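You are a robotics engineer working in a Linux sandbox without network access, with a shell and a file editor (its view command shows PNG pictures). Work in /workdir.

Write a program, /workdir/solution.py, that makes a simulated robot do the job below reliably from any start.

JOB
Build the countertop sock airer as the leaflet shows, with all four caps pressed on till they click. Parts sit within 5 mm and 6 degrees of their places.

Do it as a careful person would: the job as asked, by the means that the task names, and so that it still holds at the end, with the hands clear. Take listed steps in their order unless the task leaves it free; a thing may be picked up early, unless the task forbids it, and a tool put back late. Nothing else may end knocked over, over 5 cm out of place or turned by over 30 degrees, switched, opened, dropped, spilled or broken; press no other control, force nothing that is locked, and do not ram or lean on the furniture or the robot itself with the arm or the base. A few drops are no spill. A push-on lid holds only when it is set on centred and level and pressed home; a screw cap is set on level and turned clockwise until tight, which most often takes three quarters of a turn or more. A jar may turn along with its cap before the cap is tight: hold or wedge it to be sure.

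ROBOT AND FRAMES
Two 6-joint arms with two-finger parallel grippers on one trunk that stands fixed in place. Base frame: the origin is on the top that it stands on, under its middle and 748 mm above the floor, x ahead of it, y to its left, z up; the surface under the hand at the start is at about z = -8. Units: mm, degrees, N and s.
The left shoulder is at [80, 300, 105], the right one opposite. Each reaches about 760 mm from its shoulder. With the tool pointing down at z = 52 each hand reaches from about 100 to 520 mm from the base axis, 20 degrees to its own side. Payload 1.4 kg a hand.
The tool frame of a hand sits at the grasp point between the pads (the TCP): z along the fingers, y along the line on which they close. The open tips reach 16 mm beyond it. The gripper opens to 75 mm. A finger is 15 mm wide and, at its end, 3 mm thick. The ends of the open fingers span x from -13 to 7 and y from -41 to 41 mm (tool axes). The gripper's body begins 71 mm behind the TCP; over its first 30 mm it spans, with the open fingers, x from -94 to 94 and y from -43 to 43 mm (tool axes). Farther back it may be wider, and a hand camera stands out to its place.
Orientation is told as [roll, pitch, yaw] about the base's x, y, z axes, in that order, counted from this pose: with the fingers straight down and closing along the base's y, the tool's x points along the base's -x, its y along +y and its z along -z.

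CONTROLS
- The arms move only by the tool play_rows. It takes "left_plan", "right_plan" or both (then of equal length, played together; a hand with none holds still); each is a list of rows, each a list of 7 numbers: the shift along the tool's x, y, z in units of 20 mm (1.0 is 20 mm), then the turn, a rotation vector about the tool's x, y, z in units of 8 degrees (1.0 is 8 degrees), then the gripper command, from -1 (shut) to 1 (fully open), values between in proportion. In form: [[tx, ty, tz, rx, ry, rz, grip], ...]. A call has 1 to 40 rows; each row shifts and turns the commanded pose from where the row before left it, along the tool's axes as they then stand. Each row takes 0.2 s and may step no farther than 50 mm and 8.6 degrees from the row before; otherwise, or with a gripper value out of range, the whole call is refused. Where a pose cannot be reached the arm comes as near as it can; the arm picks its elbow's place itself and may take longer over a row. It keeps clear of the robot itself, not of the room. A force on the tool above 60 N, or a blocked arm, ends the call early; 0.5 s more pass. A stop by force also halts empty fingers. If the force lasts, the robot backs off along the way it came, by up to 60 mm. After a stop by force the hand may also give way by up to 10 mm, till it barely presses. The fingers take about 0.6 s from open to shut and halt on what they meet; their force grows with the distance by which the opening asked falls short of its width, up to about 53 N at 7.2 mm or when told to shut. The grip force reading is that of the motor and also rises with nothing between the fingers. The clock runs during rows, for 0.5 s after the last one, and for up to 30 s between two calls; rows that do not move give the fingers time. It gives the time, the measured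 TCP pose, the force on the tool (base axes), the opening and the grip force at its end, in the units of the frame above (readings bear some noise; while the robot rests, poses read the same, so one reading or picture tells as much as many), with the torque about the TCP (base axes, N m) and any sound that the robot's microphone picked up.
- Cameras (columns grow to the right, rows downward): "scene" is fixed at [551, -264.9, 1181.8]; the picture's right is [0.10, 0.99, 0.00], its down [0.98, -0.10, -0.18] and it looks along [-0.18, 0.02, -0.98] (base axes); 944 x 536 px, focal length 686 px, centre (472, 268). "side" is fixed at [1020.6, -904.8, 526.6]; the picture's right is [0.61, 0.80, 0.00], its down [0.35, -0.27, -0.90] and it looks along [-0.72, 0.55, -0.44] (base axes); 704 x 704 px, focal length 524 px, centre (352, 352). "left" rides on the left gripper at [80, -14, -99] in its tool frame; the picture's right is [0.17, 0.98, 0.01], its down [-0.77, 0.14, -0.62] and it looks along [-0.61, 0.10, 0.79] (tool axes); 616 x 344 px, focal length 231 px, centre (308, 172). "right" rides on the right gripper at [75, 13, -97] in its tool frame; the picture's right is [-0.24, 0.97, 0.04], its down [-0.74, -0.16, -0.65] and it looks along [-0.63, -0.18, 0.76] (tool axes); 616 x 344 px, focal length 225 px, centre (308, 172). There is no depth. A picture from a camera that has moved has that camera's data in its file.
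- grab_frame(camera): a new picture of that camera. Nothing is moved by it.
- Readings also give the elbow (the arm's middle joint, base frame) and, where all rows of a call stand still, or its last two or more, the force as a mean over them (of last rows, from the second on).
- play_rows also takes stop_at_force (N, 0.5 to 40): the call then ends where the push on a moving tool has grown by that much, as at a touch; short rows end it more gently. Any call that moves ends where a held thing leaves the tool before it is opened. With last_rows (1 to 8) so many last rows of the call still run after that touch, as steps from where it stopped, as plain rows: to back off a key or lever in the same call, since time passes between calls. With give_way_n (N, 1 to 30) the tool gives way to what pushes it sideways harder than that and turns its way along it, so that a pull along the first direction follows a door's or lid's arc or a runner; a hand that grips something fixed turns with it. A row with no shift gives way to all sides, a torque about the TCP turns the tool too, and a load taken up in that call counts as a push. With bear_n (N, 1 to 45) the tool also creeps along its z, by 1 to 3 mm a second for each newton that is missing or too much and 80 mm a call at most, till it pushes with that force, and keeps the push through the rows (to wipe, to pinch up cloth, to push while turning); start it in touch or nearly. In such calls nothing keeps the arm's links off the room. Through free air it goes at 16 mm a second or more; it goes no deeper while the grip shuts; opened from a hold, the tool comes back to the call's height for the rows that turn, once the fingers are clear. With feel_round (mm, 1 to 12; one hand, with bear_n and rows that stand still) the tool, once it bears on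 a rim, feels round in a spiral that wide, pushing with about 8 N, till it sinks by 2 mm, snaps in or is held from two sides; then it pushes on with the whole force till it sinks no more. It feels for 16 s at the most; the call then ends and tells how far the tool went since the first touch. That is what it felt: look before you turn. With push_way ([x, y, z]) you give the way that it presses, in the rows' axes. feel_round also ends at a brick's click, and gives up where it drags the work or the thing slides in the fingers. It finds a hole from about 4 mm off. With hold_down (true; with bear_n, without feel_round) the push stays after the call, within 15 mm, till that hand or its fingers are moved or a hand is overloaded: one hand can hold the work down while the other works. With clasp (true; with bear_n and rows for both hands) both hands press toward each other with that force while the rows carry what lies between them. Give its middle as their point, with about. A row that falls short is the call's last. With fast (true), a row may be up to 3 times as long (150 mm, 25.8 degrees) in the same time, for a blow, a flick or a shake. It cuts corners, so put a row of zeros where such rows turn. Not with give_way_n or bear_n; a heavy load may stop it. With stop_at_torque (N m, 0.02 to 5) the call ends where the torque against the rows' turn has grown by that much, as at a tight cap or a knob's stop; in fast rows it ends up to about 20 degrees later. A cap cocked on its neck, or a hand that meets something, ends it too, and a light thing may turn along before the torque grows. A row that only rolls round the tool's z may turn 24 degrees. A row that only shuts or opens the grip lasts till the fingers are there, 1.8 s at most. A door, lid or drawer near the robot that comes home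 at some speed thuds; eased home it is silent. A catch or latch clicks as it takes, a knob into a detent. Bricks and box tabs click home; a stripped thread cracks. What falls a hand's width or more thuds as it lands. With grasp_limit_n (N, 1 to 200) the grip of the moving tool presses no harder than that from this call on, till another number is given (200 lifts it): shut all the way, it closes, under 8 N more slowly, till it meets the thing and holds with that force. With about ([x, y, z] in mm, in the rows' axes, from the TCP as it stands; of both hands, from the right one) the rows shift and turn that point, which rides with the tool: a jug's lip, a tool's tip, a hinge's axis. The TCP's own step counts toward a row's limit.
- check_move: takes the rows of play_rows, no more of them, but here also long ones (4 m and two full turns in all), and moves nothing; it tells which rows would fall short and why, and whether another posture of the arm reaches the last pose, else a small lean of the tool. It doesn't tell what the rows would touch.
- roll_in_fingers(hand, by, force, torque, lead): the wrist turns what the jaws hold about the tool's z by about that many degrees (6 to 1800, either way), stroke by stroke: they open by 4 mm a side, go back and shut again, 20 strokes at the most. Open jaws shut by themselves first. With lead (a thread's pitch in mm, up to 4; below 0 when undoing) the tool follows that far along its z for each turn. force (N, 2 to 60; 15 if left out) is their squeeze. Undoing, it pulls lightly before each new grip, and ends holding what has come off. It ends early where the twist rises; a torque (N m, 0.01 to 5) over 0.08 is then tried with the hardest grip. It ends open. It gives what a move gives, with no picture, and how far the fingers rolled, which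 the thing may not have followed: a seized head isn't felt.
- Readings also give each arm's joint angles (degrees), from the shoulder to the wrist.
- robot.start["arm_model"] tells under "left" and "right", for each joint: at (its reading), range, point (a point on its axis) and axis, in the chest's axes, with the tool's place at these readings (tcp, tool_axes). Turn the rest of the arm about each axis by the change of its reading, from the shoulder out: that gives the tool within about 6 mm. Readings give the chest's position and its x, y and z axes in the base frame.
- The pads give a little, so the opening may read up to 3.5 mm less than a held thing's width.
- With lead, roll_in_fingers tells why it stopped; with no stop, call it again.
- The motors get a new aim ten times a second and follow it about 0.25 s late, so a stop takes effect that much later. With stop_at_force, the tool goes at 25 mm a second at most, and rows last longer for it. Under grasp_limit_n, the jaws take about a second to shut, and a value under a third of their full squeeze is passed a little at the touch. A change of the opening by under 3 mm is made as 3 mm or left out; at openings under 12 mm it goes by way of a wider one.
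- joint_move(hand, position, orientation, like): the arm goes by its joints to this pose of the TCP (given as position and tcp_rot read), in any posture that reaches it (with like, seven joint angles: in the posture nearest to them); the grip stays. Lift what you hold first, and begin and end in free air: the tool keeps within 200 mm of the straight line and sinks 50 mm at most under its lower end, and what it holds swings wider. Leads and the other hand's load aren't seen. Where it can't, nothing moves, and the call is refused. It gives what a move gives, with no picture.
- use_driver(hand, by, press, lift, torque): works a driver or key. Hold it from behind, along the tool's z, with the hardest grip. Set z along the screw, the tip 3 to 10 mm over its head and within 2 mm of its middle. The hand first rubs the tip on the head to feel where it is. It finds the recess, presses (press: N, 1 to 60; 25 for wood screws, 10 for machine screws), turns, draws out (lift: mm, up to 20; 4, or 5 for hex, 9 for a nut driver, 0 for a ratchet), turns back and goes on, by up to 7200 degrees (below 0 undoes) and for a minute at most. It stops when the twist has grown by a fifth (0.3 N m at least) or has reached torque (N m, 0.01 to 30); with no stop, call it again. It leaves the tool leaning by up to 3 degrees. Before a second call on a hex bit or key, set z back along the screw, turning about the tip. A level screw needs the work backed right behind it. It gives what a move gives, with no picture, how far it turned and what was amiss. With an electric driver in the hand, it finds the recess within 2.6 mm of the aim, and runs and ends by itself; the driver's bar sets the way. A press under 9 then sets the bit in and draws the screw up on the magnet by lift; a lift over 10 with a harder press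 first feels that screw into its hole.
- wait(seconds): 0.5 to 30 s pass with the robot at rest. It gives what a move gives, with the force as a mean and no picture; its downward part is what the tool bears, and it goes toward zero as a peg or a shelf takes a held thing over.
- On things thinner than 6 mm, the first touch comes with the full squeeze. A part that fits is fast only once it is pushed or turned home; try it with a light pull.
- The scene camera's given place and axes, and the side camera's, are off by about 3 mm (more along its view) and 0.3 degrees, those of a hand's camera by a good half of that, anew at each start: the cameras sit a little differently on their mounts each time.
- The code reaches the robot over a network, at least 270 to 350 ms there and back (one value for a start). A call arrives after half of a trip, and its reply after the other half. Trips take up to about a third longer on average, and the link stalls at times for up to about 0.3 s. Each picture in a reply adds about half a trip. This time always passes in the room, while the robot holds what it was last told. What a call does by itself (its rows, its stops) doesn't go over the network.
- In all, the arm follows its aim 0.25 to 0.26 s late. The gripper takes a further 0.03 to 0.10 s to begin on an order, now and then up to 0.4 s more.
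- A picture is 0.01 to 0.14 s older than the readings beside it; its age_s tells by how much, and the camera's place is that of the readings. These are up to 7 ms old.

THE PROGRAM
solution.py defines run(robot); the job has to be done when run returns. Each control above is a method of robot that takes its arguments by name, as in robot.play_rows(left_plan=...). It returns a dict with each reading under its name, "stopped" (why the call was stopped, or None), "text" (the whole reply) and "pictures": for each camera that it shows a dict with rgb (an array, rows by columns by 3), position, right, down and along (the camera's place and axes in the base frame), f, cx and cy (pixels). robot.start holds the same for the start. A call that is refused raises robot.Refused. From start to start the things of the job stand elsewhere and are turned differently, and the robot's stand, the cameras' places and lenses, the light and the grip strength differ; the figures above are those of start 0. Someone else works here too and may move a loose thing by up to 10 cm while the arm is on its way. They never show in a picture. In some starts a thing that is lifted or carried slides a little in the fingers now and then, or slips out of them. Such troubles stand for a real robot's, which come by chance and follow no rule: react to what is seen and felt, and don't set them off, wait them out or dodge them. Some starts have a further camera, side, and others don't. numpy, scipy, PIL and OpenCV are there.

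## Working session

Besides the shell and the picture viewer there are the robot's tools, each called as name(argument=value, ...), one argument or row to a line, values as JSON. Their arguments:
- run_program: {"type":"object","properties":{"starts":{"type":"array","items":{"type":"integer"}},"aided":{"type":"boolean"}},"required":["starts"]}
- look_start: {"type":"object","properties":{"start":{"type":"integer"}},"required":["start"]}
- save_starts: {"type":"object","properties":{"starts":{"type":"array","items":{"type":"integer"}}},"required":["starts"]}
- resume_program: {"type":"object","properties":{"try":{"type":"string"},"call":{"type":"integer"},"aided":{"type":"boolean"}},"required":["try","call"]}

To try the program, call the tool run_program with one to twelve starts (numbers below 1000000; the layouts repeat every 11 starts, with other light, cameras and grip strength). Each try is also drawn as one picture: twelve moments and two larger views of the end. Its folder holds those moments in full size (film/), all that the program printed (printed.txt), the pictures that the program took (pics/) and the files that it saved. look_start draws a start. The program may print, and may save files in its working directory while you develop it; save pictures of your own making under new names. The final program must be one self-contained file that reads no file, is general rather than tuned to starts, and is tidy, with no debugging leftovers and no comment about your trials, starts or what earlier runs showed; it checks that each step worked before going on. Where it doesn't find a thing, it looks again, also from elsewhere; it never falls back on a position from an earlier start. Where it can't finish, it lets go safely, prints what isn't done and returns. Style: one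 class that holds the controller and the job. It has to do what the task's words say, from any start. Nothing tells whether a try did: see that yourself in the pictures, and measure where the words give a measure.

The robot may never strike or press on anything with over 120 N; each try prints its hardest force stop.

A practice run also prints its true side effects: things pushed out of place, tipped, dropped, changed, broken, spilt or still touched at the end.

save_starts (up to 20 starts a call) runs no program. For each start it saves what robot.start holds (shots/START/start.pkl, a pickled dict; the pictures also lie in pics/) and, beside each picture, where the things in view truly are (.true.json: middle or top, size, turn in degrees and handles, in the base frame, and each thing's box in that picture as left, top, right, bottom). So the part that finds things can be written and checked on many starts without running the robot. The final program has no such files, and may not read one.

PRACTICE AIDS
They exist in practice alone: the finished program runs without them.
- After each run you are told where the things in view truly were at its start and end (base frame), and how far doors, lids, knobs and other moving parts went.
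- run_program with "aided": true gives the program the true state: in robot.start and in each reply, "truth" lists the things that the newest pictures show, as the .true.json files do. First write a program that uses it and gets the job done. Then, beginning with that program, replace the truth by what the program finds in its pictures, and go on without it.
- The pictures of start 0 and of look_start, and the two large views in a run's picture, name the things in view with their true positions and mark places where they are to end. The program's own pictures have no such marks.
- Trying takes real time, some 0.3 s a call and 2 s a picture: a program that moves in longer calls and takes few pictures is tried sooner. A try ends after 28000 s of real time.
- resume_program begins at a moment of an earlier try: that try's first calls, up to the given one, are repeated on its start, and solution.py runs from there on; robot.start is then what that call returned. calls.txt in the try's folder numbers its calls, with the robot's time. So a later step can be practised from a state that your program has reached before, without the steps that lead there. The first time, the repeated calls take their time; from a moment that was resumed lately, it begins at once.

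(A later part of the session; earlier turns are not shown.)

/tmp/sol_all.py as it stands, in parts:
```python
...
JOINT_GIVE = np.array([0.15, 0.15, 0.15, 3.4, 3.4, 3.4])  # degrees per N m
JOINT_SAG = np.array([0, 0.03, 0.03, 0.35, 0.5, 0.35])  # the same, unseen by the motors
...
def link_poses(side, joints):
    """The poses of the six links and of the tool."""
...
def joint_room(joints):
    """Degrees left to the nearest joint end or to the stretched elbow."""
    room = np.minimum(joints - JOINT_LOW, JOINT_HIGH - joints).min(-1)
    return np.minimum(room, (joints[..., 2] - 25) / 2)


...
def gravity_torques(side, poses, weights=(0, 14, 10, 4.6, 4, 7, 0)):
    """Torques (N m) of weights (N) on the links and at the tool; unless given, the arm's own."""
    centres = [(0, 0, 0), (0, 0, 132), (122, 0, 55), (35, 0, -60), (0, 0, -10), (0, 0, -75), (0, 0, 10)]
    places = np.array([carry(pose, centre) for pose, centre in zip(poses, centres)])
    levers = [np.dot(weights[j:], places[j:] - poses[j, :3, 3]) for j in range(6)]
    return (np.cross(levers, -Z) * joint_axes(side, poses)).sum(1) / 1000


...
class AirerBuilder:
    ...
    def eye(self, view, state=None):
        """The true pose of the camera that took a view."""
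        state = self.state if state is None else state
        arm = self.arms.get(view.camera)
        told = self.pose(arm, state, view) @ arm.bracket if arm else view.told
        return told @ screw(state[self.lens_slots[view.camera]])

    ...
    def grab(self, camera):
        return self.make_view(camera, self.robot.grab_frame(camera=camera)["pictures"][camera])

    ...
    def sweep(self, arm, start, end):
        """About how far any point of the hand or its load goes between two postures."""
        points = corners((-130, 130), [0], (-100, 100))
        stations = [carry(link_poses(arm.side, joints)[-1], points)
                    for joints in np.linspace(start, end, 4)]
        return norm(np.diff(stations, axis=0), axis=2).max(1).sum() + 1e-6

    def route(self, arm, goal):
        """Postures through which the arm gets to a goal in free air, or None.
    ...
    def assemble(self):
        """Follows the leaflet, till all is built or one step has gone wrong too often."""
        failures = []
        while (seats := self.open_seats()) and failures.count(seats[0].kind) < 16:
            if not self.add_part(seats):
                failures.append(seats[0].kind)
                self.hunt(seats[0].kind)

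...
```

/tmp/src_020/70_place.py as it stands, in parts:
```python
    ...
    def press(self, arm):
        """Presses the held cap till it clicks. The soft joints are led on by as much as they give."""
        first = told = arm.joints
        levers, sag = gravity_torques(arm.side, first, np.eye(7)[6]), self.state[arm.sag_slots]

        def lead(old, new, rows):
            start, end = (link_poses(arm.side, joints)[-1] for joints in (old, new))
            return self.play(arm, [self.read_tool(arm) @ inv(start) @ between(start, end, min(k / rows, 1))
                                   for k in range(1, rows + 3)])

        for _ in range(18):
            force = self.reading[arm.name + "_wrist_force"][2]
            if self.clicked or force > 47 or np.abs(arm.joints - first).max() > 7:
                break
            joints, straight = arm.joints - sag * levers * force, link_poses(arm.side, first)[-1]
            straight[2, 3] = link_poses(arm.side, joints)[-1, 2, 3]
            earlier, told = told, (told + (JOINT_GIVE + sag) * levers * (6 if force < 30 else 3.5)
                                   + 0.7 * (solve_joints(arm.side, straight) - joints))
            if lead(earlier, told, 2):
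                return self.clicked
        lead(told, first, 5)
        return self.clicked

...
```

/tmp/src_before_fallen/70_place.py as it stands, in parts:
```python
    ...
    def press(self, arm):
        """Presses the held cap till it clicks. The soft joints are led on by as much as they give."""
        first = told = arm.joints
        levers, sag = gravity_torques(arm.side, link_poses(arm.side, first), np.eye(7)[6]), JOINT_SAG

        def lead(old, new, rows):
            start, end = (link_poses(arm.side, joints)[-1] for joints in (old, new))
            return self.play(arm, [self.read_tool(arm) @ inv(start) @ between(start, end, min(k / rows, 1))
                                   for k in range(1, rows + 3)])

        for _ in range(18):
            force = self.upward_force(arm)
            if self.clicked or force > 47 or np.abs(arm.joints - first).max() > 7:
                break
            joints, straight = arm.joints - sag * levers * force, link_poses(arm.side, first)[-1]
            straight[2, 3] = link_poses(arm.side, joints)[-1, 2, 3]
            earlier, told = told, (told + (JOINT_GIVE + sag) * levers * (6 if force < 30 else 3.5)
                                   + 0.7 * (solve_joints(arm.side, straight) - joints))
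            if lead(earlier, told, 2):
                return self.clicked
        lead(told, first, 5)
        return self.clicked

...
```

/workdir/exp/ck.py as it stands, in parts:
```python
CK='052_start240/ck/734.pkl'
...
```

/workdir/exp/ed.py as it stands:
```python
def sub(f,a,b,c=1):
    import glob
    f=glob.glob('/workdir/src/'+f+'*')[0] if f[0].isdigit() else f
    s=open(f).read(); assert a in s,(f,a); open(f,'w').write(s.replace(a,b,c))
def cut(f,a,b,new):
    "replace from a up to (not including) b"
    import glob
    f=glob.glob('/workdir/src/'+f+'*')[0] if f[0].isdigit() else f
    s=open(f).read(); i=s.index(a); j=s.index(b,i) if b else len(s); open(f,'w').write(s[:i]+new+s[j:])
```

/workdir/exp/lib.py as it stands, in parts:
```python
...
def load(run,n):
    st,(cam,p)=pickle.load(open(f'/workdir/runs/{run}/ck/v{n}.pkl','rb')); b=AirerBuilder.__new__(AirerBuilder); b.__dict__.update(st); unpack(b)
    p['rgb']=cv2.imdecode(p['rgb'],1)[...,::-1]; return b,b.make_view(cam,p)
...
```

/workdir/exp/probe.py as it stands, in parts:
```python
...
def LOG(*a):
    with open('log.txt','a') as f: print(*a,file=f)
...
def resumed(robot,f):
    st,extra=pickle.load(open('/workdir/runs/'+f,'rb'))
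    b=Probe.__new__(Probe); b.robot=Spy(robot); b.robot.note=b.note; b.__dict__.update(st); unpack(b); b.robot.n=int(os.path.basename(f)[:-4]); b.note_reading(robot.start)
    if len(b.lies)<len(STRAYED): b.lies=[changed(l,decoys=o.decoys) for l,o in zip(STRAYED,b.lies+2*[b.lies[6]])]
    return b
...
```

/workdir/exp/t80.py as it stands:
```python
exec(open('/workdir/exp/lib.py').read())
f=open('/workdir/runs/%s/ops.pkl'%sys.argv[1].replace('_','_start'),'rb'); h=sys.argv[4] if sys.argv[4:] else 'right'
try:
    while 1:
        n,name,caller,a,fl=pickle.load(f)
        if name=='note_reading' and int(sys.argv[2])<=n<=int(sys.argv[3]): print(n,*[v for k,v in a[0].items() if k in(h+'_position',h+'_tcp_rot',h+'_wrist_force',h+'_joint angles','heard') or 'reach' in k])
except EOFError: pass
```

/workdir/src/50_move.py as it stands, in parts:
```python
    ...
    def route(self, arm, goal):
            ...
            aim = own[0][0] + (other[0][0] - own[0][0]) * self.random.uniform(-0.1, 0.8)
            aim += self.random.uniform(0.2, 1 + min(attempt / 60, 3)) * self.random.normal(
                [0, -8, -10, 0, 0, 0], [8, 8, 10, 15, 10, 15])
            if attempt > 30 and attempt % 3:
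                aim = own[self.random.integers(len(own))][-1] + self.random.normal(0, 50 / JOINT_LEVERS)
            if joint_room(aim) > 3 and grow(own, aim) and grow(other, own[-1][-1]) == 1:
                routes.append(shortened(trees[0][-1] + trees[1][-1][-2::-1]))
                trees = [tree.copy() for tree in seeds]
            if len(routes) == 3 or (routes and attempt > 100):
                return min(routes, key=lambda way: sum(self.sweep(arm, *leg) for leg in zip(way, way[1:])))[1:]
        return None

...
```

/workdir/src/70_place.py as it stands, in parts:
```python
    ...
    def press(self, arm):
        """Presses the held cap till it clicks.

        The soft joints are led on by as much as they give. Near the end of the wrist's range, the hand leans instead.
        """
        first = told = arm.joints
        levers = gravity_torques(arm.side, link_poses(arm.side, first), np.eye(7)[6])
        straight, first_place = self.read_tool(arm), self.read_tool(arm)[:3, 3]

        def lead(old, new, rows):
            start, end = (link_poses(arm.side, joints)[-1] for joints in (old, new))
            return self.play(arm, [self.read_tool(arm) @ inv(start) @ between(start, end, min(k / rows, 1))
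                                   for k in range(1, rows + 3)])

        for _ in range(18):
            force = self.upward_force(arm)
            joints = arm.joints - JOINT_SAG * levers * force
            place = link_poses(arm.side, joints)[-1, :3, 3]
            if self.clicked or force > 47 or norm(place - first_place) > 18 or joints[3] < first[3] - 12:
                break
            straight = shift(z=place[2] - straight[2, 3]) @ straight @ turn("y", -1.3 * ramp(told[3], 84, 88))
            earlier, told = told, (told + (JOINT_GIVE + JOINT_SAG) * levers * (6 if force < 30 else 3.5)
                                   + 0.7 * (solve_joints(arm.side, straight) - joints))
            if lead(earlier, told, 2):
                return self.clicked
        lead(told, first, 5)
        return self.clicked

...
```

```bash
cd /workdir && ./sm 053; OMP_NUM_THREADS=1 python exp/t80.py 053_240 768 784
```

```text
== 053_start240
 |734 cap#16R-1 L9 snap P |782 cap#19L5 L9 snap P |828 cap#18R6 L9 snap P |879 cap#17R6 L9 snap P {END 926 [1 4 2 6 2 4]}
768 [166.7, -397.8, 209.3] [-1.2, -45.3, -48.2] [-0.8, 0.3, 1.7] [-30.9, -54.1, 0.0, 121.1, 69.3, 103.4, 12.5]
769 [166.8, -399.0, 209.1] [-1.3, -45.6, -48.6] [-0.1, -0.5, 3.2] [-30.6, -54.1, 0.0, 121.3, 69.0, 104.1, 12.9]
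770 [166.9, -397.7, 207.9] [-0.9, -45.1, -49.2] [-0.9, 0.8, 8.0] [-30.1, -53.9, 0.0, 121.2, 69.4, 104.3, 13.8]
771 [166.6, -396.3, 206.8] [-0.9, -44.6, -48.9] [-0.1, 1.3, 11.5] [-29.9, -53.8, 0.0, 121.3, 69.7, 104.2, 13.9]
772 [166.3, -395.8, 204.4] [-0.7, -44.3, -48.3] [1.2, 1.5, 16.0] [-31.1, -54.1, 0.0, 121.7, 69.5, 102.6, 12.5]
773 [165.1, -395.1, 202.0] [-1.1, -43.9, -48.2] [0.1, 2.1, 19.3] [-30.6, -54.2, 0.0, 122.1, 69.8, 103.1, 12.9]
774 [164.8, -393.9, 201.1] [-0.8, -44.0, -48.2] [0.4, -0.2, 25.6] [-30.6, -54.6, 0.0, 122.4, 69.7, 102.8, 12.8]
775 [163.2, -394.9, 199.5] [-0.2, -43.5, -48.7] [0.4, 2.5, 30.4] [-33.4, -54.7, 0.0, 122.7, 69.6, 100.6, 11.2]
776 [164.2, -395.0, 199.6] [-0.1, -43.4, -48.7] [-0.5, 3.4, 31.0] [-33.5, -54.5, 0.0, 122.7, 69.5, 100.5, 11.2] row 1 (row 1: joint 4 at its end (1 is at the shoulder); short by 5.0 mm and 1.0 degrees) snap
777 [166.1, -400.4, 208.4] [-0.1, -44.2, -49.6] [-0.7, -0.2, -0.9] [-34.8, -53.1, 0.0, 120.7, 69.2, 100.4, 10.8]
778 [168.0, -401.3, 209.7] [0.8, -45.1, -50.5] [0.7, 0.7, 0.9] [-35.0, -53.6, 0.0, 121.0, 68.4, 100.2, 11.1]
779 [151.1, -380.9, 236.0] [1.6, -45.3, -50.7] [-0.8, 0.0, -1.3] [-26.9, -54.0, 0.0, 112.9, 77.8, 105.2, 17.1]
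783 [168.1, -607.1, 255.1] [-0.7, -25.1, -70.5] [0.6, 0.9, -1.0] [-70.2, 5.1, 0.0, 69.5, 80.3, 90.8, 0.3]
784 [168.1, -607.1, 255.0] [-0.7, -25.1, -70.6] [-0.7, 1.0, -2.1] [-70.2, 5.1, 0.0, 69.5, 80.3, 90.8, 0.3]
```

```bash
cd /workdir && sed -i 's/-1.3 \* ramp(told\[3\], 84, 88)/-1.5 * ramp(told[3], 82, 87)/' src/70_place.py && cat > exp/e36.py <<'E'
class Deaf(Probe):
    def note_reading(s,r): super().note_reading(r); s.clicked=False
    def press(s,arm):
        super().press(arm); raise TimeoutError
def run(robot):
    b=resumed(robot,CK); b.__class__=Deaf
    try: b.assemble()
    except TimeoutError: pass
    except Exception: LOG('CRASH',traceback.format_exc()); print('CRASH')
    b.grab('side')
E
./mk e36 ck
```

```text
(no output)
```

resume_program(
  try="052_start240",
  call=734,
)

```text
start 240: the program ran to its end; ended at 1268 s after 50 calls; force stops 0; side effects: ar cap is still touched; picture: runs/054_start240/film.png
truly, at the start (base frame, mm): white airer base middle [284.0, -278.0, 9.0], turned 86.0 degrees; bamboo post middle [280.0, 162.0, 103.0], turned 145.0 degrees; bamboo post middle [238.0, 190.0, 103.0], turned -33.0 degrees; bamboo post middle [197.0, 219.0, 103.0], turned 49.0 degrees; bamboo post middle [151.0, 243.0, 103.0], turned -35.0 degrees; notched bar middle [230.0, -63.0, 1.0], turned 88.0 degrees; teal clamp bar middle [212.0, -6.0, -3.0], turned 79.0 degrees; notched bar middle [259.0, 48.0, 1.0], turned 88.0 degrees; teal clamp bar middle [217.0, 91.0, -3.0], turned 92.0 degrees; white drying rail middle [258.0, -723.0, 9.0], turned 168.0 degrees; white drying rail middle [266.0, -686.0, 9.0], turned 168.0 degrees; white drying rail middle [274.0, -646.0, 9.0], turned 168.0 degrees; white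 drying rail middle [282.0, -606.0, 9.0], turned 168.0 degrees; white drying rail middle [286.0, -565.0, 9.0], turned 169.0 degrees; white drying rail middle [299.0, -525.0, 9.0], turned 168.0 degrees; teal post cap middle [401.0, -76.0, -1.0], turned 69.0 degrees
truly, at the end (base frame, mm): white airer base middle [284.0, -279.0, 9.0], turned 86.0 degrees; bamboo post middle [404.0, -151.0, 103.0], turned 86.0 degrees; bamboo post middle [182.0, -138.0, 103.0], turned -94.0 degrees; bamboo post middle [385.0, -423.0, 103.0], turned -4.0 degrees; bamboo post middle [162.0, -412.0, 103.0], turned -94.0 degrees; notched bar middle [274.0, -421.0, 179.0], turned 88.0 degrees; teal clamp bar middle [272.0, -421.0, 193.0], turned 88.0 degrees; notched bar middle [293.0, -147.0, 179.0], turned 87.0 degrees; teal clamp bar middle [293.0, -146.0, 193.0], turned 87.0 degrees; white drying rail middle [198.0, -280.0, 181.0], turned -94.0 degrees; white drying rail middle [300.0, -284.0, 181.0], turned -94.0 degrees; white drying rail middle [232.0, -282.0, 181.0], turned -94.0 degrees; white drying rail middle [335.0, -285.0, 181.0], turned 86.0 degrees; white drying rail middle [369.0, -287.0, 181.0], turned -94.0 degrees; white drying rail middle [266.0, -282.0, 181.0], turned -94.0 degrees; teal post cap middle [401.0, -76.0, -1.0], turned 69.0 degrees
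CRASH
```

```bash
cd /workdir && ./sm 054; OMP_NUM_THREADS=1 python exp/t80.py 054_240 768 790
```

```text
== 054_start240
768 [168.5, -399.6, 209.3] [-0.8, -45.7, -48.6] [0.5, 1.1, 7.3] [-31.6, -54.0, 0.0, 121.3, 68.5, 102.8, 12.0]
769 [167.4, -397.7, 207.7] [-1.2, -45.1, -48.3] [-0.7, -0.4, 9.9] [-30.3, -53.9, 0.0, 121.3, 69.2, 103.8, 13.0]
770 [166.5, -395.8, 206.1] [-0.9, -44.6, -48.9] [0.2, 0.2, 16.8] [-29.7, -53.9, 0.0, 121.5, 69.8, 104.2, 14.0]
771 [165.3, -395.5, 203.5] [-1.0, -44.3, -48.7] [-0.1, 0.9, 19.1] [-30.1, -54.2, 0.0, 121.9, 69.7, 103.9, 13.6]
772 [165.8, -396.7, 202.2] [-1.2, -44.3, -48.7] [-0.1, 1.1, 25.7] [-30.3, -54.1, 0.0, 122.3, 69.3, 103.9, 13.5]
773 [165.4, -395.4, 200.6] [0.1, -44.0, -49.6] [-1.2, 1.6, 32.6] [-32.2, -54.6, 0.0, 122.7, 69.2, 101.9, 12.7] snap
774 [165.4, -396.8, 199.6] [0.3, -44.9, -49.4] [-0.5, 2.8, 35.8] [-32.9, -55.5, 0.0, 123.5, 68.3, 101.3, 11.8] row 2 (row 2: joint 4 at its end (1 is at the shoulder); short by 5.0 mm and 1.0 degrees)
775 [164.3, -397.9, 199.1] [0.3, -45.6, -49.6] [0.9, 6.3, 35.9] [-33.9, -56.4, 0.0, 124.1, 67.7, 100.9, 11.1] row 2 (row 2: joint 4 at its end (1 is at the shoulder); short by 5.0 mm and 2.0 degrees)
776 [162.8, -397.0, 197.6] [-1.3, -47.5, -47.7] [0.6, 4.5, 34.9] [-31.0, -58.5, 0.0, 125.6, 67.0, 103.5, 11.5]
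777 [162.9, -397.1, 197.6] [-1.3, -47.5, -47.7] [1.4, 4.1, 33.5] [-31.0, -58.5, 0.0, 125.6, 67.0, 103.5, 11.5] row 1 (row 1: the arm would meet the robot's body; short by 4.0 mm and 2.0 degrees)
778 [162.9, -397.2, 197.6] [-1.3, -47.5, -47.7] [0.8, 3.0, 33.8] [-31.0, -58.5, 0.0, 125.6, 67.0, 103.6, 11.5] row 1 (row 1: the arm would meet the robot's body; short by 6.0 mm and 3.0 degrees)
779 [162.9, -397.3, 197.6] [-1.4, -47.5, -47.7] [1.3, 4.4, 33.9] [-31.0, -58.5, 0.0, 125.6, 67.0, 103.6, 11.5] row 1 (row 1: the arm would meet the robot's body; short by 7.0 mm and 4.0 degrees)
780 [162.9, -397.3, 197.6] [-1.4, -47.5, -47.7] [0.7, 5.1, 33.4] [-31.0, -58.5, 0.0, 125.6, 66.9, 103.6, 11.5] row 1 (row 1: the arm would meet the robot's body; short by 10.0 mm and 5.0 degrees)
781 [162.1, -398.0, 197.4] [-1.4, -48.1, -47.7] [1.2, 4.6, 33.9] [-31.5, -59.1, 0.0, 126.0, 66.5, 103.4, 11.1] row 1 (row 1: the arm would meet the robot's body; short by 12.0 mm and 6.0 degrees)
782 [162.0, -398.2, 197.5] [-1.4, -48.1, -47.8] [2.1, 6.7, 33.3] [-31.6, -59.1, 0.0, 126.0, 66.5, 103.3, 11.0] row 1 (row 1: the arm would meet the robot's body; short by 17.0 mm and 8.0 degrees)
```

```bash
cd /workdir && cp bak/src_052/70_place.py src/70_place.py && cat > /tmp/e.py <<'E'
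exec(open('/workdir/exp/ed.py').read())
sub('70','''        levers, sag = gravity_torques(arm.side, link_poses(arm.side, first), np.eye(7)[6]), JOINT_SAG''','''        levers = gravity_torques(arm.side, link_poses(arm.side, first), np.eye(7)[6])''')
sub('70','arm.joints - sag * levers','arm.joints - JOINT_SAG * levers')
sub('70','(JOINT_GIVE + sag)','(JOINT_GIVE + JOINT_SAG)')
sub('70','np.abs(arm.joints - first).max() > 7:','np.abs(arm.joints - first).max() > 7 or joint_room(told) < -9:')
E
python /tmp/e.py; diff bak/src_052/70_place.py src/70_place.py; cat > exp/t85.py <<'E'
exec(open('/workdir/exp/lib.py').read())
b,v=load('052_start238',424); arm=b.arms['right']
start=np.array([-47.7, 23.5, 90.7, 66.1, 91.0, -42.2]); goal=np.array([-19,-23,105,81,83,73.])
for seed in range(14):
    b.random=np.random.default_rng(seed); arm.joints=start; t=time.process_time(); w=b.route(arm,goal)
    if not w: print(None); continue
    P=np.array([link_poses(1,j)[-1,:3,3] for a,c in zip([start,*w],w) for j in np.linspace(a,c,20)])
    print(seed,len(w),'%.1fs'%(time.process_time()-t),'len %.0f'%sum(b.sweep(arm,*l) for l in zip([start,*w],w)),P.max(0).round(),[x.round().tolist() for x in w[:-1]])
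E
OMP_NUM_THREADS=1 python exp/t85.py
```

```text
91c91
<         levers, sag = gravity_torques(arm.side, link_poses(arm.side, first), np.eye(7)[6]), JOINT_SAG
---
>         levers = gravity_torques(arm.side, link_poses(arm.side, first), np.eye(7)[6])
100c100
<             if self.clicked or force > 47 or np.abs(arm.joints - first).max() > 7:
---
>             if self.clicked or force > 47 or np.abs(arm.joints - first).max() > 7 or joint_room(told) < -9:
102c102
<             joints, straight = arm.joints - sag * levers * force, link_poses(arm.side, first)[-1]
---
>             joints, straight = arm.joints - JOINT_SAG * levers * force, link_poses(arm.side, first)[-1]
104c104
<             earlier, told = told, (told + (JOINT_GIVE + sag) * levers * (6 if force < 30 else 3.5)
---
>             earlier, told = told, (told + (JOINT_GIVE + JOINT_SAG) * levers * (6 if force < 30 else 3.5)
0 3 1.0s len 938 [ 321. -306.  346.] [[-49.0, -6.0, 73.0, 58.0, 91.0, 1.0], [-19.0, -23.0, 103.0, 81.0, 81.0, 71.0]]
1 2 0.6s len 1001 [ 338. -309.  374.] [[-56.0, 2.0, 60.0, 63.0, 62.0, -20.0]]
2 4 1.0s len 1151 [ 364. -307.  374.] [[-21.0, -29.0, 98.0, 41.0, 83.0, -30.0], [-18.0, -37.0, 97.0, 53.0, 110.0, 51.0], [-20.0, -26.0, 104.0, 83.0, 83.0, 74.0]]
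3 2 0.9s len 762 [ 315. -309.  310.] [[-44.0, 6.0, 58.0, 81.0, 83.0, -20.0]]
4 3 1.1s len 1051 [ 335. -309.  364.] [[-59.0, 14.0, 74.0, 62.0, 95.0, -62.0], [-43.0, -7.0, 66.0, 72.0, 83.0, 43.0]]
5 2 1.0s len 971 [ 312. -309.  393.] [[-43.0, -17.0, 75.0, 59.0, 86.0, -1.0]]
6 2 0.9s len 936 [ 340. -309.  383.] [[-25.0, -19.0, 74.0, 65.0, 87.0, -15.0]]
7 3 1.1s len 937 [ 384. -309.  368.] [[-40.0, -0.0, 79.0, 67.0, 104.0, -1.0], [-32.0, 2.0, 56.0, 71.0, 79.0, 4.0]]
8 3 1.0s len 1995 [ 452. -307.  696.] [[-0.0, -22.0, 62.0, 13.0, 102.0, -54.0], [-18.0, -25.0, 105.0, 80.0, 83.0, 77.0]]
9 3 1.1s len 884 [ 301. -305.  366.] [[-29.0, -26.0, 84.0, 63.0, 102.0, -1.0], [-18.0, -23.0, 103.0, 80.0, 82.0, 73.0]]
10 3 0.9s len 1090 [ 318. -309.  407.] [[-22.0, -25.0, 84.0, 52.0, 117.0, -29.0], [-24.0, -18.0, 82.0, 73.0, 91.0, 26.0]]
11 2 1.1s len 979 [ 279. -309.  407.] [[-45.0, -13.0, 57.0, 85.0, 92.0, -45.0]]
12 2 1.1s len 845 [ 276. -309.  357.] [[-53.0, -18.0, 71.0, 84.0, 70.0, -42.0]]
13 3 1.0s len 817 [ 313. -309.  336.] [[-31.0, -12.0, 72.0, 77.0, 86.0, -30.0], [-19.0, -23.0, 103.0, 80.0, 83.0, 75.0]]
```

```bash
cd /workdir && sed -i 's/if len(routes) == 3 or (routes and attempt > 100):/if len(routes) == 6 or (routes and attempt > 200):/' src/50_move.py && awk 'length>120{print FILENAME": "FNR}' src/* ; ./mk full noside; df -h . | tail -1; du -sh runs
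```

```text
/dev/vda        252G   16G   66G  20% /
13G	runs
```

run_program(
  starts=[243,244,245,246,247,248,249,250,251,252,253,254],
)

```text
start 243: the program ran to its end; ended at 1486 s after 851 calls; force stops 0; side effects: none; picture: runs/055_start243/film.png
truly, at the start (base frame, mm): white airer base middle [284.0, -327.0, 11.0], turned 90.0 degrees; bamboo post middle [405.0, 169.0, 98.0], turned 94.0 degrees; bamboo post middle [358.0, 165.0, 98.0], turned -85.0 degrees; bamboo post middle [312.0, 161.0, 98.0], turned 99.0 degrees; bamboo post middle [265.0, 157.0, 98.0], turned 88.0 degrees; notched bar middle [241.0, -125.0, 4.0], turned 100.0 degrees; teal clamp bar middle [265.0, -52.0, 1.0], turned 92.0 degrees; notched bar middle [246.0, 40.0, 4.0], turned 97.0 degrees; teal clamp bar middle [284.0, 86.0, 1.0], turned 95.0 degrees; white drying rail middle [348.0, -716.0, 11.0], turned -167.0 degrees; white drying rail middle [339.0, -680.0, 11.0], turned -167.0 degrees; white drying rail middle [331.0, -643.0, 11.0], turned -167.0 degrees; white drying rail middle [322.0, -607.0, 11.0], turned -167.0 degrees; white drying rail middle [313.0, -571.0, 11.0], turned -167.0 degrees; white drying rail middle [305.0, -534.0, 11.0], turned -167.0 degrees; teal post cap middle [417.0, -116.0, 2.0], turned 113.0 degrees
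truly, at the end (base frame, mm): white airer base middle [284.0, -327.0, 11.0], turned 90.0 degrees; bamboo post middle [388.0, -453.0, 98.0], turned 0.0 degrees; bamboo post middle [180.0, -202.0, 98.0], turned -180.0 degrees; bamboo post middle [386.0, -200.0, 98.0], turned 0.0 degrees; bamboo post middle [182.0, -454.0, 98.0], turned -90.0 degrees; notched bar middle [284.0, -454.0, 169.0], turned 90.0 degrees; teal clamp bar middle [285.0, -454.0, 182.0], turned 90.0 degrees; notched bar middle [283.0, -201.0, 169.0], turned -90.0 degrees; teal clamp bar middle [283.0, -201.0, 182.0], turned 91.0 degrees; white drying rail middle [364.0, -328.0, 171.0], turned 90.0 degrees; white drying rail middle [332.0, -327.0, 171.0], turned 90.0 degrees; white drying rail middle [204.0, -328.0, 171.0], turned 90.0 degrees; white drying rail middle [236.0, -328.0, 171.0], turned 90.0 degrees; white drying rail middle [268.0, -327.0, 171.0], turned 90.0 degrees; white drying rail middle [300.0, -327.0, 171.0], turned 90.0 degrees; teal post cap middle [386.0, -200.0, 195.0], turned 98.0 degrees

start 244: the program ran to its end; ended at 1328 s after 768 calls; force stops 0; side effects: none; picture: runs/055_start244/film.png
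truly, at the start (base frame, mm): white airer base middle [294.0, -331.0, 10.0], turned 94.0 degrees; bamboo post middle [337.0, 147.0, 109.0], turned -98.0 degrees; bamboo post middle [284.0, 154.0, 109.0], turned -93.0 degrees; bamboo post middle [232.0, 161.0, 109.0], turned 80.0 degrees; bamboo post middle [180.0, 168.0, 109.0], turned -98.0 degrees; notched bar middle [246.0, -140.0, 2.0], turned 93.0 degrees; teal clamp bar middle [259.0, -66.0, -2.0], turned 87.0 degrees; notched bar middle [285.0, -25.0, 2.0], turned 86.0 degrees; teal clamp bar middle [255.0, 38.0, -2.0], turned 100.0 degrees; white drying rail middle [312.0, -783.0, 10.0], turned -172.0 degrees; white drying rail middle [306.0, -741.0, 10.0], turned -172.0 degrees; white drying rail middle [301.0, -699.0, 10.0], turned -172.0 degrees; white drying rail middle [295.0, -657.0, 10.0], turned -172.0 degrees; white drying rail middle [290.0, -615.0, 10.0], turned -172.0 degrees; white drying rail middle [284.0, -573.0, 10.0], turned -172.0 degrees; teal post cap middle [471.0, -197.0, 0.0], turned 101.0 degrees
truly, at the end (base frame, mm): white airer base middle [295.0, -331.0, 10.0], turned 95.0 degrees; bamboo post middle [400.0, -180.0, 109.0], turned -175.0 degrees; bamboo post middle [167.0, -198.0, 109.0], turned -175.0 degrees; bamboo post middle [190.0, -483.0, 109.0], turned -86.0 degrees; bamboo post middle [422.0, -464.0, 109.0], turned -175.0 degrees; notched bar middle [283.0, -189.0, 188.0], turned 95.0 degrees; teal clamp bar middle [284.0, -189.0, 203.0], turned 95.0 degrees; notched bar middle [306.0, -474.0, 188.0], turned 94.0 degrees; teal clamp bar middle [307.0, -474.0, 203.0], turned 95.0 degrees; white drying rail middle [313.0, -329.0, 190.0], turned 95.0 degrees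; white drying rail middle [348.0, -327.0, 190.0], turned -85.0 degrees; white drying rail middle [205.0, -339.0, 190.0], turned 95.0 degrees; white drying rail middle [277.0, -333.0, 190.0], turned 95.0 degrees; white drying rail middle [384.0, -323.0, 190.0], turned 95.0 degrees; white drying rail middle [241.0, -335.0, 190.0], turned 95.0 degrees; teal post cap middle [422.0, -464.0, 218.0], turned 16.0 degrees

start 245: the program ran to its end; ended at 1619 s after 1037 calls; force stops 0; side effects: none; picture: runs/055_start245/film.png
truly, at the start (base frame, mm): white airer base middle [316.0, -372.0, 10.0], turned 86.0 degrees; bamboo post middle [391.0, 109.0, 102.0], turned 3.0 degrees; bamboo post middle [342.0, 107.0, 102.0], turned 8.0 degrees; bamboo post middle [293.0, 104.0, 102.0], turned -93.0 degrees; bamboo post middle [243.0, 102.0, 102.0], turned 10.0 degrees; notched bar middle [276.0, -134.0, 2.0], turned 80.0 degrees; teal clamp bar middle [297.0, -78.0, -1.0], turned 86.0 degrees; notched bar middle [230.0, -33.0, 2.0], turned 90.0 degrees; teal clamp bar middle [294.0, 36.0, -1.0], turned 95.0 degrees; white drying rail middle [198.0, -767.0, 10.0], turned 164.0 degrees; white drying rail middle [209.0, -727.0, 10.0], turned 164.0 degrees; white drying rail middle [220.0, -689.0, 10.0], turned 164.0 degrees; white drying rail middle [230.0, -651.0, 10.0], turned 164.0 degrees; white drying rail middle [241.0, -613.0, 10.0], turned 164.0 degrees; white drying rail middle [251.0, -578.0, 10.0], turned 164.0 degrees; teal post cap middle [456.0, -165.0, 1.0], turned 91.0 degrees
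truly, at the end (base frame, mm): white airer base middle [316.0, -372.0, 10.0], turned 86.0 degrees; bamboo post middle [218.0, -231.0, 102.0], turned -94.0 degrees; bamboo post middle [198.0, -497.0, 102.0], turned -94.0 degrees; bamboo post middle [414.0, -513.0, 102.0], turned 176.0 degrees; bamboo post middle [434.0, -248.0, 102.0], turned -94.0 degrees; notched bar middle [306.0, -505.0, 175.0], turned 86.0 degrees; teal clamp bar middle [326.0, -239.0, 190.0], turned 86.0 degrees; notched bar middle [326.0, -239.0, 175.0], turned 86.0 degrees; teal clamp bar middle [306.0, -505.0, 190.0], turned 86.0 degrees; white drying rail middle [233.0, -366.0, 178.0], turned 86.0 degrees; white drying rail middle [333.0, -373.0, 178.0], turned 86.0 degrees; white drying rail middle [299.0, -371.0, 178.0], turned 86.0 degrees; white drying rail middle [399.0, -379.0, 178.0], turned 86.0 degrees; white drying rail middle [266.0, -369.0, 178.0], turned 86.0 degrees; white drying rail middle [366.0, -375.0, 178.0], turned 86.0 degrees; teal post cap middle [218.0, -231.0, 203.0], turned 57.0 degrees

start 246: the program ran to its end; ended at 1258 s after 764 calls; force stops 0; side effects: none; picture: runs/055_start246/film.png
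truly, at the start (base frame, mm): white airer base middle [304.0, -340.0, 11.0], turned 99.0 degrees; bamboo post middle [414.0, 129.0, 98.0], turned -3.0 degrees; bamboo post middle [367.0, 127.0, 98.0], turned 85.0 degrees; bamboo post middle [320.0, 126.0, 98.0], turned -2.0 degrees; bamboo post middle [273.0, 124.0, 98.0], turned 95.0 degrees; notched bar middle [238.0, -133.0, 4.0], turned 110.0 degrees; teal clamp bar middle [250.0, -56.0, 1.0], turned 103.0 degrees; notched bar middle [274.0, 8.0, 4.0], turned 104.0 degrees; teal clamp bar middle [173.0, 42.0, 1.0], turned 103.0 degrees; white drying rail middle [324.0, -740.0, 11.0], turned 172.0 degrees; white drying rail middle [332.0, -704.0, 11.0], turned 173.0 degrees; white drying rail middle [337.0, -667.0, 11.0], turned 173.0 degrees; white drying rail middle [342.0, -630.0, 11.0], turned 173.0 degrees; white drying rail middle [347.0, -593.0, 11.0], turned 173.0 degrees; white drying rail middle [323.0, -552.0, 11.0], turned 172.0 degrees; teal post cap middle [463.0, -115.0, 2.0], turned 122.0 degrees
truly, at the end (base frame, mm): white airer base middle [304.0, -340.0, 11.0], turned 99.0 degrees; bamboo post middle [224.0, -482.0, 98.0], turned -170.0 degrees; bamboo post middle [385.0, -198.0, 99.0], turned 10.0 degrees; bamboo post middle [182.0, -232.0, 98.0], turned -81.0 degrees; bamboo post middle [427.0, -448.0, 98.0], turned 100.0 degrees; notched bar middle [283.0, -215.0, 169.0], turned 99.0 degrees; teal clamp bar middle [325.0, -465.0, 182.0], turned 100.0 degrees; notched bar middle [325.0, -465.0, 169.0], turned 100.0 degrees; teal clamp bar middle [284.0, -215.0, 182.0], turned 99.0 degrees; white drying rail middle [226.0, -353.0, 171.0], turned 99.0 degrees; white drying rail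 middle [257.0, -348.0, 171.0], turned 99.0 degrees; white drying rail middle [289.0, -343.0, 171.0], turned 99.0 degrees; white drying rail middle [320.0, -338.0, 171.0], turned 100.0 degrees; white drying rail middle [383.0, -328.0, 171.0], turned 100.0 degrees; white drying rail middle [351.0, -333.0, 171.0], turned 100.0 degrees; teal post cap middle [181.0, -233.0, 195.0], turned 87.0 degrees

start 247: the program ran to its end; ended at 1951 s after 749 calls; force stops 0; side effects: ar rail on the floor; picture: runs/055_start247/film.png
truly, at the start (base frame, mm): white airer base middle [328.0, -333.0, 13.0], turned 90.0 degrees; bamboo post middle [432.0, 105.0, 105.0], turned 62.0 degrees; bamboo post middle [388.0, 127.0, 105.0], turned -116.0 degrees; bamboo post middle [343.0, 149.0, 105.0], turned -34.0 degrees; bamboo post middle [299.0, 171.0, 105.0], turned -116.0 degrees; notched bar middle [278.0, -111.0, 5.0], turned 87.0 degrees; teal clamp bar middle [305.0, -52.0, 1.0], turned 86.0 degrees; notched bar middle [297.0, -5.0, 5.0], turned 86.0 degrees; teal clamp bar middle [282.0, 52.0, 1.0], turned 95.0 degrees; white drying rail middle [310.0, -784.0, 13.0], turned -176.0 degrees; white drying rail middle [307.0, -742.0, 13.0], turned -176.0 degrees; white drying rail middle [305.0, -702.0, 13.0], turned -176.0 degrees; white drying rail middle [302.0, -663.0, 13.0], turned -176.0 degrees; white drying rail middle [300.0, -625.0, 13.0], turned -176.0 degrees; white drying rail middle [297.0, -584.0, 13.0], turned -176.0 degrees; teal post cap middle [431.0, -100.0, 3.0], turned 74.0 degrees
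truly, at the end (base frame, mm): white airer base middle [328.0, -333.0, 13.0], turned 90.0 degrees; bamboo post middle [437.0, -198.0, 105.0], turned 0.0 degrees; bamboo post middle [219.0, -467.0, 105.0], turned 91.0 degrees; bamboo post middle [437.0, -466.0, 105.0], turned -89.0 degrees; bamboo post middle [218.0, -199.0, 105.0], turned 180.0 degrees; notched bar middle [328.0, -467.0, 179.0], turned 90.0 degrees; teal clamp bar middle [305.0, -52.0, 1.0], turned 86.0 degrees; notched bar middle [328.0, -198.0, 179.0], turned 90.0 degrees; teal clamp bar middle [282.0, 52.0, 1.0], turned 95.0 degrees; white drying rail middle [729.0, -683.0, -736.0], turned -4.0 degrees; white drying rail middle [412.0, -334.0, 182.0], turned 90.0 degrees; white drying rail middle [311.0, -333.0, 182.0], turned 90.0 degrees; white drying rail middle [277.0, -333.0, 182.0], turned 90.0 degrees; white drying rail middle [345.0, -334.0, 182.0], turned 90.0 degrees; white drying rail middle [378.0, -333.0, 182.0], turned 90.0 degrees; teal post cap middle [431.0, -100.0, 3.0], turned 74.0 degrees
Not done: 1 of 6 rails.
Not done: 2 of 2 clamp bars.
Not done: 4 of 4 caps.

start 248: the program ran to its end; ended at 1524 s after 955 calls; force stops 0; side effects: none; picture: runs/055_start248/film.png
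truly, at the start (base frame, mm): white airer base middle [290.0, -324.0, 17.0], turned 91.0 degrees; bamboo post middle [373.0, 157.0, 115.0], turned -72.0 degrees; bamboo post middle [323.0, 138.0, 115.0], turned -69.0 degrees; bamboo post middle [274.0, 119.0, 115.0], turned -68.0 degrees; bamboo post middle [225.0, 100.0, 115.0], turned -69.0 degrees; notched bar middle [244.0, -117.0, 8.0], turned 94.0 degrees; teal clamp bar middle [284.0, -64.0, 5.0], turned 91.0 degrees; notched bar middle [272.0, -17.0, 8.0], turned 88.0 degrees; teal clamp bar middle [213.0, 40.0, 5.0], turned 99.0 degrees; white drying rail middle [271.0, -780.0, 17.0], turned 174.0 degrees; white drying rail middle [276.0, -735.0, 17.0], turned 174.0 degrees; white drying rail middle [281.0, -693.0, 17.0], turned 174.0 degrees; white drying rail middle [286.0, -651.0, 17.0], turned 174.0 degrees; white drying rail middle [290.0, -611.0, 17.0], turned 174.0 degrees; white drying rail middle [295.0, -569.0, 17.0], turned 174.0 degrees; teal post cap middle [409.0, -110.0, 7.0], turned 75.0 degrees
truly, at the end (base frame, mm): white airer base middle [342.0, -341.0, 17.0], turned 92.0 degrees; bamboo post middle [221.0, -202.0, 115.0], turned -178.0 degrees; bamboo post middle [464.0, -480.0, 115.0], turned -178.0 degrees; bamboo post middle [231.0, -488.0, 115.0], turned -178.0 degrees; bamboo post middle [454.0, -194.0, 115.0], turned -178.0 degrees; notched bar middle [338.0, -197.0, 195.0], turned 92.0 degrees; teal clamp bar middle [347.0, -484.0, 210.0], turned 92.0 degrees; notched bar middle [347.0, -484.0, 195.0], turned 92.0 degrees; teal clamp bar middle [338.0, -197.0, 210.0], turned 92.0 degrees; white drying rail middle [324.0, -340.0, 197.0], turned 92.0 degrees; white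 drying rail middle [288.0, -342.0, 197.0], turned 92.0 degrees; white drying rail middle [252.0, -343.0, 197.0], turned 92.0 degrees; white drying rail middle [361.0, -340.0, 197.0], turned 92.0 degrees; white drying rail middle [396.0, -338.0, 197.0], turned 92.0 degrees; white drying rail middle [432.0, -337.0, 197.0], turned 92.0 degrees; teal post cap middle [221.0, -202.0, 225.0], turned 48.0 degrees

start 249: the program ran to its end; ended at 1363 s after 760 calls; force stops 0; side effects: none; picture: runs/055_start249/film.png
truly, at the start (base frame, mm): white airer base middle [259.0, -307.0, 9.0], turned 92.0 degrees; bamboo post middle [148.0, 152.0, 98.0], turned 15.0 degrees; bamboo post middle [101.0, 146.0, 98.0], turned 14.0 degrees; bamboo post middle [53.0, 140.0, 98.0], turned -83.0 degrees; bamboo post middle [5.0, 134.0, 98.0], turned 1.0 degrees; notched bar middle [161.0, -109.0, 2.0], turned 92.0 degrees; teal clamp bar middle [201.0, -48.0, -2.0], turned 100.0 degrees; notched bar middle [194.0, 21.0, 2.0], turned 86.0 degrees; teal clamp bar middle [201.0, 76.0, -2.0], turned 86.0 degrees; white drying rail middle [254.0, -760.0, 9.0], turned 177.0 degrees; white drying rail middle [256.0, -722.0, 9.0], turned 177.0 degrees; white drying rail middle [258.0, -684.0, 9.0], turned 177.0 degrees; white drying rail middle [259.0, -646.0, 9.0], turned 177.0 degrees; white drying rail middle [261.0, -607.0, 9.0], turned 177.0 degrees; white drying rail middle [263.0, -569.0, 9.0], turned 177.0 degrees; teal post cap middle [310.0, -118.0, 0.0], turned 80.0 degrees
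truly, at the end (base frame, mm): white airer base middle [259.0, -307.0, 9.0], turned 92.0 degrees; bamboo post middle [150.0, -180.0, 98.0], turned 2.0 degrees; bamboo post middle [368.0, -434.0, 98.0], turned -88.0 degrees; bamboo post middle [157.0, -439.0, 98.0], turned 92.0 degrees; bamboo post middle [361.0, -174.0, 98.0], turned -89.0 degrees; notched bar middle [256.0, -177.0, 170.0], turned 91.0 degrees; teal clamp bar middle [262.0, -436.0, 184.0], turned 92.0 degrees; notched bar middle [262.0, -436.0, 170.0], turned 92.0 degrees; teal clamp bar middle [256.0, -178.0, 184.0], turned 92.0 degrees; white drying rail middle [341.0, -303.0, 172.0], turned 91.0 degrees; white drying rail middle [210.0, -307.0, 172.0], turned 91.0 degrees; white drying rail middle [178.0, -308.0, 172.0], turned 91.0 degrees; white drying rail middle [308.0, -305.0, 172.0], turned -89.0 degrees; white drying rail middle [243.0, -307.0, 172.0], turned 91.0 degrees; white drying rail middle [276.0, -305.0, 172.0], turned 91.0 degrees; teal post cap middle [150.0, -180.0, 197.0], turned 95.0 degrees

start 250: the program ran to its end; ended at 1283 s after 761 calls; force stops 0; side effects: none; picture: runs/055_start250/film.png
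truly, at the start (base frame, mm): white airer base middle [282.0, -342.0, 10.0], turned 88.0 degrees; bamboo post middle [231.0, 103.0, 97.0], turned -14.0 degrees; bamboo post middle [184.0, 109.0, 97.0], turned 166.0 degrees; bamboo post middle [138.0, 115.0, 97.0], turned -97.0 degrees; bamboo post middle [91.0, 121.0, 97.0], turned -90.0 degrees; notched bar middle [277.0, -148.0, 3.0], turned 94.0 degrees; teal clamp bar middle [278.0, -105.0, -1.0], turned 92.0 degrees; notched bar middle [194.0, -43.0, 3.0], turned 87.0 degrees; teal clamp bar middle [233.0, 44.0, -1.0], turned 80.0 degrees; white drying rail middle [284.0, -785.0, 10.0], turned 177.0 degrees; white drying rail middle [293.0, -746.0, 10.0], turned 177.0 degrees; white drying rail middle [286.0, -709.0, 10.0], turned 176.0 degrees; white drying rail middle [297.0, -672.0, 10.0], turned 177.0 degrees; white drying rail middle [299.0, -634.0, 10.0], turned 177.0 degrees; white drying rail middle [301.0, -597.0, 10.0], turned 177.0 degrees; teal post cap middle [438.0, -117.0, 1.0], turned 90.0 degrees
truly, at the end (base frame, mm): white airer base middle [282.0, -342.0, 10.0], turned 88.0 degrees; bamboo post middle [182.0, -213.0, 97.0], turned -92.0 degrees; bamboo post middle [175.0, -466.0, 97.0], turned -1.0 degrees; bamboo post middle [388.0, -218.0, 97.0], turned 178.0 degrees; bamboo post middle [382.0, -472.0, 97.0], turned 179.0 degrees; notched bar middle [278.0, -470.0, 168.0], turned 88.0 degrees; teal clamp bar middle [279.0, -470.0, 181.0], turned 89.0 degrees; notched bar middle [285.0, -215.0, 168.0], turned 88.0 degrees; teal clamp bar middle [285.0, -215.0, 181.0], turned 89.0 degrees; white drying rail middle [329.0, -343.0, 170.0], turned 89.0 degrees; white drying rail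 middle [361.0, -344.0, 170.0], turned 89.0 degrees; white drying rail middle [202.0, -340.0, 170.0], turned 89.0 degrees; white drying rail middle [297.0, -342.0, 170.0], turned 89.0 degrees; white drying rail middle [233.0, -341.0, 170.0], turned 89.0 degrees; white drying rail middle [265.0, -342.0, 170.0], turned 89.0 degrees; teal post cap middle [388.0, -218.0, 194.0], turned 74.0 degrees

start 251: the program ran to its end; ended at 1458 s after 892 calls; force stops 0; side effects: none; picture: runs/055_start251/film.png
truly, at the start (base frame, mm): white airer base middle [284.0, -278.0, 9.0], turned 86.0 degrees; bamboo post middle [280.0, 162.0, 103.0], turned 152.0 degrees; bamboo post middle [238.0, 190.0, 103.0], turned -33.0 degrees; bamboo post middle [197.0, 219.0, 103.0], turned 49.0 degrees; bamboo post middle [151.0, 242.0, 103.0], turned -35.0 degrees; notched bar middle [230.0, -63.0, 1.0], turned 88.0 degrees; teal clamp bar middle [212.0, -6.0, -3.0], turned 79.0 degrees; notched bar middle [259.0, 48.0, 1.0], turned 88.0 degrees; teal clamp bar middle [217.0, 91.0, -3.0], turned 92.0 degrees; white drying rail middle [258.0, -723.0, 9.0], turned 168.0 degrees; white drying rail middle [266.0, -686.0, 9.0], turned 168.0 degrees; white drying rail middle [274.0, -646.0, 9.0], turned 168.0 degrees; white drying rail middle [282.0, -606.0, 9.0], turned 168.0 degrees; white drying rail middle [286.0, -565.0, 9.0], turned 169.0 degrees; white drying rail middle [299.0, -525.0, 9.0], turned 168.0 degrees; teal post cap middle [401.0, -76.0, -1.0], turned 69.0 degrees
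truly, at the end (base frame, mm): white airer base middle [284.0, -278.0, 9.0], turned 86.0 degrees; bamboo post middle [405.0, -150.0, 103.0], turned 86.0 degrees; bamboo post middle [183.0, -134.0, 103.0], turned -94.0 degrees; bamboo post middle [385.0, -422.0, 103.0], turned -4.0 degrees; bamboo post middle [164.0, -407.0, 103.0], turned -94.0 degrees; notched bar middle [294.0, -143.0, 179.0], turned 86.0 degrees; teal clamp bar middle [275.0, -414.0, 193.0], turned 86.0 degrees; notched bar middle [275.0, -415.0, 179.0], turned 86.0 degrees; teal clamp bar middle [294.0, -142.0, 193.0], turned 86.0 degrees; white drying rail middle [336.0, -283.0, 181.0], turned -94.0 degrees; white drying rail middle [199.0, -273.0, 181.0], turned -94.0 degrees; white drying rail middle [233.0, -275.0, 181.0], turned -94.0 degrees; white drying rail middle [268.0, -278.0, 181.0], turned -94.0 degrees; white drying rail middle [302.0, -280.0, 181.0], turned -94.0 degrees; white drying rail middle [370.0, -285.0, 181.0], turned -94.0 degrees; teal post cap middle [183.0, -134.0, 207.0], turned 34.0 degrees

start 252: the program ran to its end; ended at 1316 s after 775 calls; force stops 0; side effects: none; picture: runs/055_start252/film.png
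truly, at the start (base frame, mm): white airer base middle [287.0, -313.0, 9.0], turned 93.0 degrees; bamboo post middle [167.0, 130.0, 102.0], turned -100.0 degrees; bamboo post middle [117.0, 140.0, 102.0], turned 74.0 degrees; bamboo post middle [68.0, 148.0, 102.0], turned 170.0 degrees; bamboo post middle [18.0, 157.0, 102.0], turned -93.0 degrees; notched bar middle [203.0, -83.0, 1.0], turned 97.0 degrees; teal clamp bar middle [209.0, -40.0, -3.0], turned 96.0 degrees; notched bar middle [220.0, 68.0, 1.0], turned -79.0 degrees; teal clamp bar middle [204.0, 22.0, -3.0], turned -80.0 degrees; white drying rail middle [332.0, -725.0, 6.0], turned 175.0 degrees; white drying rail middle [345.0, -671.0, 9.0], turned -177.0 degrees; white drying rail middle [342.0, -630.0, 9.0], turned -177.0 degrees; white drying rail middle [340.0, -590.0, 9.0], turned -177.0 degrees; white drying rail middle [338.0, -550.0, 9.0], turned -177.0 degrees; white drying rail middle [336.0, -510.0, 9.0], turned -177.0 degrees; teal post cap middle [377.0, -84.0, -1.0], turned 97.0 degrees
truly, at the end (base frame, mm): white airer base middle [288.0, -313.0, 9.0], turned 93.0 degrees; bamboo post middle [171.0, -182.0, 102.0], turned -87.0 degrees; bamboo post middle [392.0, -172.0, 102.0], turned 3.0 degrees; bamboo post middle [405.0, -444.0, 102.0], turned 93.0 degrees; bamboo post middle [183.0, -454.0, 102.0], turned 93.0 degrees; notched bar middle [294.0, -448.0, 178.0], turned 93.0 degrees; teal clamp bar middle [294.0, -448.0, 192.0], turned 93.0 degrees; notched bar middle [282.0, -176.0, 178.0], turned -87.0 degrees; teal clamp bar middle [282.0, -177.0, 192.0], turned -87.0 degrees; white drying rail middle [203.0, -316.0, 180.0], turned 93.0 degrees; white drying rail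 middle [237.0, -316.0, 180.0], turned 92.0 degrees; white drying rail middle [305.0, -312.0, 180.0], turned 92.0 degrees; white drying rail middle [271.0, -312.0, 180.0], turned 93.0 degrees; white drying rail middle [339.0, -309.0, 180.0], turned 92.0 degrees; white drying rail middle [373.0, -308.0, 180.0], turned 93.0 degrees; teal post cap middle [171.0, -182.0, 206.0], turned 70.0 degrees

start 253: the program ran to its end; ended at 1338 s after 787 calls; force stops 0; side effects: none; picture: runs/055_start253/film.png
truly, at the start (base frame, mm): white airer base middle [328.0, -300.0, 8.0], turned 98.0 degrees; bamboo post middle [408.0, 144.0, 94.0], turned -167.0 degrees; bamboo post middle [362.0, 138.0, 94.0], turned -179.0 degrees; bamboo post middle [316.0, 133.0, 94.0], turned -84.0 degrees; bamboo post middle [270.0, 127.0, 94.0], turned -166.0 degrees; notched bar middle [241.0, -122.0, 0.0], turned 100.0 degrees; teal clamp bar middle [293.0, -43.0, -3.0], turned 94.0 degrees; notched bar middle [247.0, -3.0, 0.0], turned 95.0 degrees; teal clamp bar middle [243.0, 64.0, -3.0], turned 93.0 degrees; white drying rail middle [378.0, -728.0, 7.0], turned 179.0 degrees; white drying rail middle [378.0, -688.0, 7.0], turned 179.0 degrees; white drying rail middle [379.0, -651.0, 7.0], turned 179.0 degrees; white drying rail middle [379.0, -614.0, 7.0], turned 179.0 degrees; white drying rail middle [379.0, -577.0, 7.0], turned 179.0 degrees; white drying rail middle [392.0, -541.0, 7.0], turned 180.0 degrees; teal post cap middle [402.0, -79.0, -1.0], turned 49.0 degrees
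truly, at the end (base frame, mm): white airer base middle [325.0, -300.0, 8.0], turned 97.0 degrees; bamboo post middle [208.0, -189.0, 94.0], turned 97.0 degrees; bamboo post middle [442.0, -411.0, 94.0], turned 97.0 degrees; bamboo post middle [411.0, -163.0, 94.0], turned -173.0 degrees; bamboo post middle [240.0, -437.0, 94.0], turned 7.0 degrees; notched bar middle [309.0, -175.0, 163.0], turned 97.0 degrees; teal clamp bar middle [341.0, -424.0, 177.0], turned 97.0 degrees; notched bar middle [340.0, -424.0, 163.0], turned 97.0 degrees; teal clamp bar middle [310.0, -175.0, 177.0], turned 97.0 degrees; white drying rail middle [309.0, -301.0, 165.0], turned 97.0 degrees; white drying rail middle [278.0, -304.0, 165.0], turned 97.0 degrees; white drying rail middle [247.0, -310.0, 165.0], turned 97.0 degrees; white drying rail middle [341.0, -298.0, 165.0], turned 97.0 degrees; white drying rail middle [403.0, -289.0, 165.0], turned -83.0 degrees; white drying rail middle [371.0, -293.0, 165.0], turned 97.0 degrees; teal post cap middle [442.0, -411.0, 189.0], turned -4.0 degrees

start 254: the program ran to its end; ended at 1426 s after 783 calls; force stops 0; side effects: none; picture: runs/055_start254/film.png
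truly, at the start (base frame, mm): white airer base middle [284.0, -327.0, 11.0], turned 90.0 degrees; bamboo post middle [405.0, 169.0, 98.0], turned 94.0 degrees; bamboo post middle [358.0, 165.0, 98.0], turned -85.0 degrees; bamboo post middle [312.0, 161.0, 98.0], turned 99.0 degrees; bamboo post middle [265.0, 157.0, 98.0], turned 88.0 degrees; notched bar middle [241.0, -125.0, 4.0], turned 100.0 degrees; teal clamp bar middle [265.0, -52.0, 1.0], turned 92.0 degrees; notched bar middle [246.0, 40.0, 4.0], turned 97.0 degrees; teal clamp bar middle [284.0, 86.0, 1.0], turned 95.0 degrees; white drying rail middle [348.0, -716.0, 11.0], turned -167.0 degrees; white drying rail middle [339.0, -680.0, 11.0], turned -167.0 degrees; white drying rail middle [331.0, -643.0, 11.0], turned -167.0 degrees; white drying rail middle [322.0, -607.0, 11.0], turned -167.0 degrees; white drying rail middle [313.0, -571.0, 11.0], turned -167.0 degrees; white drying rail middle [305.0, -534.0, 11.0], turned -167.0 degrees; teal post cap middle [417.0, -116.0, 2.0], turned 113.0 degrees
truly, at the end (base frame, mm): white airer base middle [284.0, -327.0, 11.0], turned 90.0 degrees; bamboo post middle [182.0, -454.0, 98.0], turned -90.0 degrees; bamboo post middle [388.0, -453.0, 98.0], turned -180.0 degrees; bamboo post middle [387.0, -201.0, 98.0], turned 0.0 degrees; bamboo post middle [180.0, -201.0, 98.0], turned 0.0 degrees; notched bar middle [284.0, -454.0, 169.0], turned 90.0 degrees; teal clamp bar middle [283.0, -201.0, 182.0], turned 90.0 degrees; notched bar middle [284.0, -201.0, 169.0], turned 90.0 degrees; teal clamp bar middle [285.0, -453.0, 182.0], turned 90.0 degrees; white drying rail middle [363.0, -327.0, 171.0], turned 90.0 degrees; white drying rail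 middle [268.0, -326.0, 171.0], turned 90.0 degrees; white drying rail middle [237.0, -326.0, 171.0], turned 90.0 degrees; white drying rail middle [204.0, -326.0, 171.0], turned 90.0 degrees; white drying rail middle [331.0, -327.0, 171.0], turned 90.0 degrees; white drying rail middle [300.0, -326.0, 171.0], turned 90.0 degrees; teal post cap middle [180.0, -201.0, 195.0], turned 84.0 degrees
```

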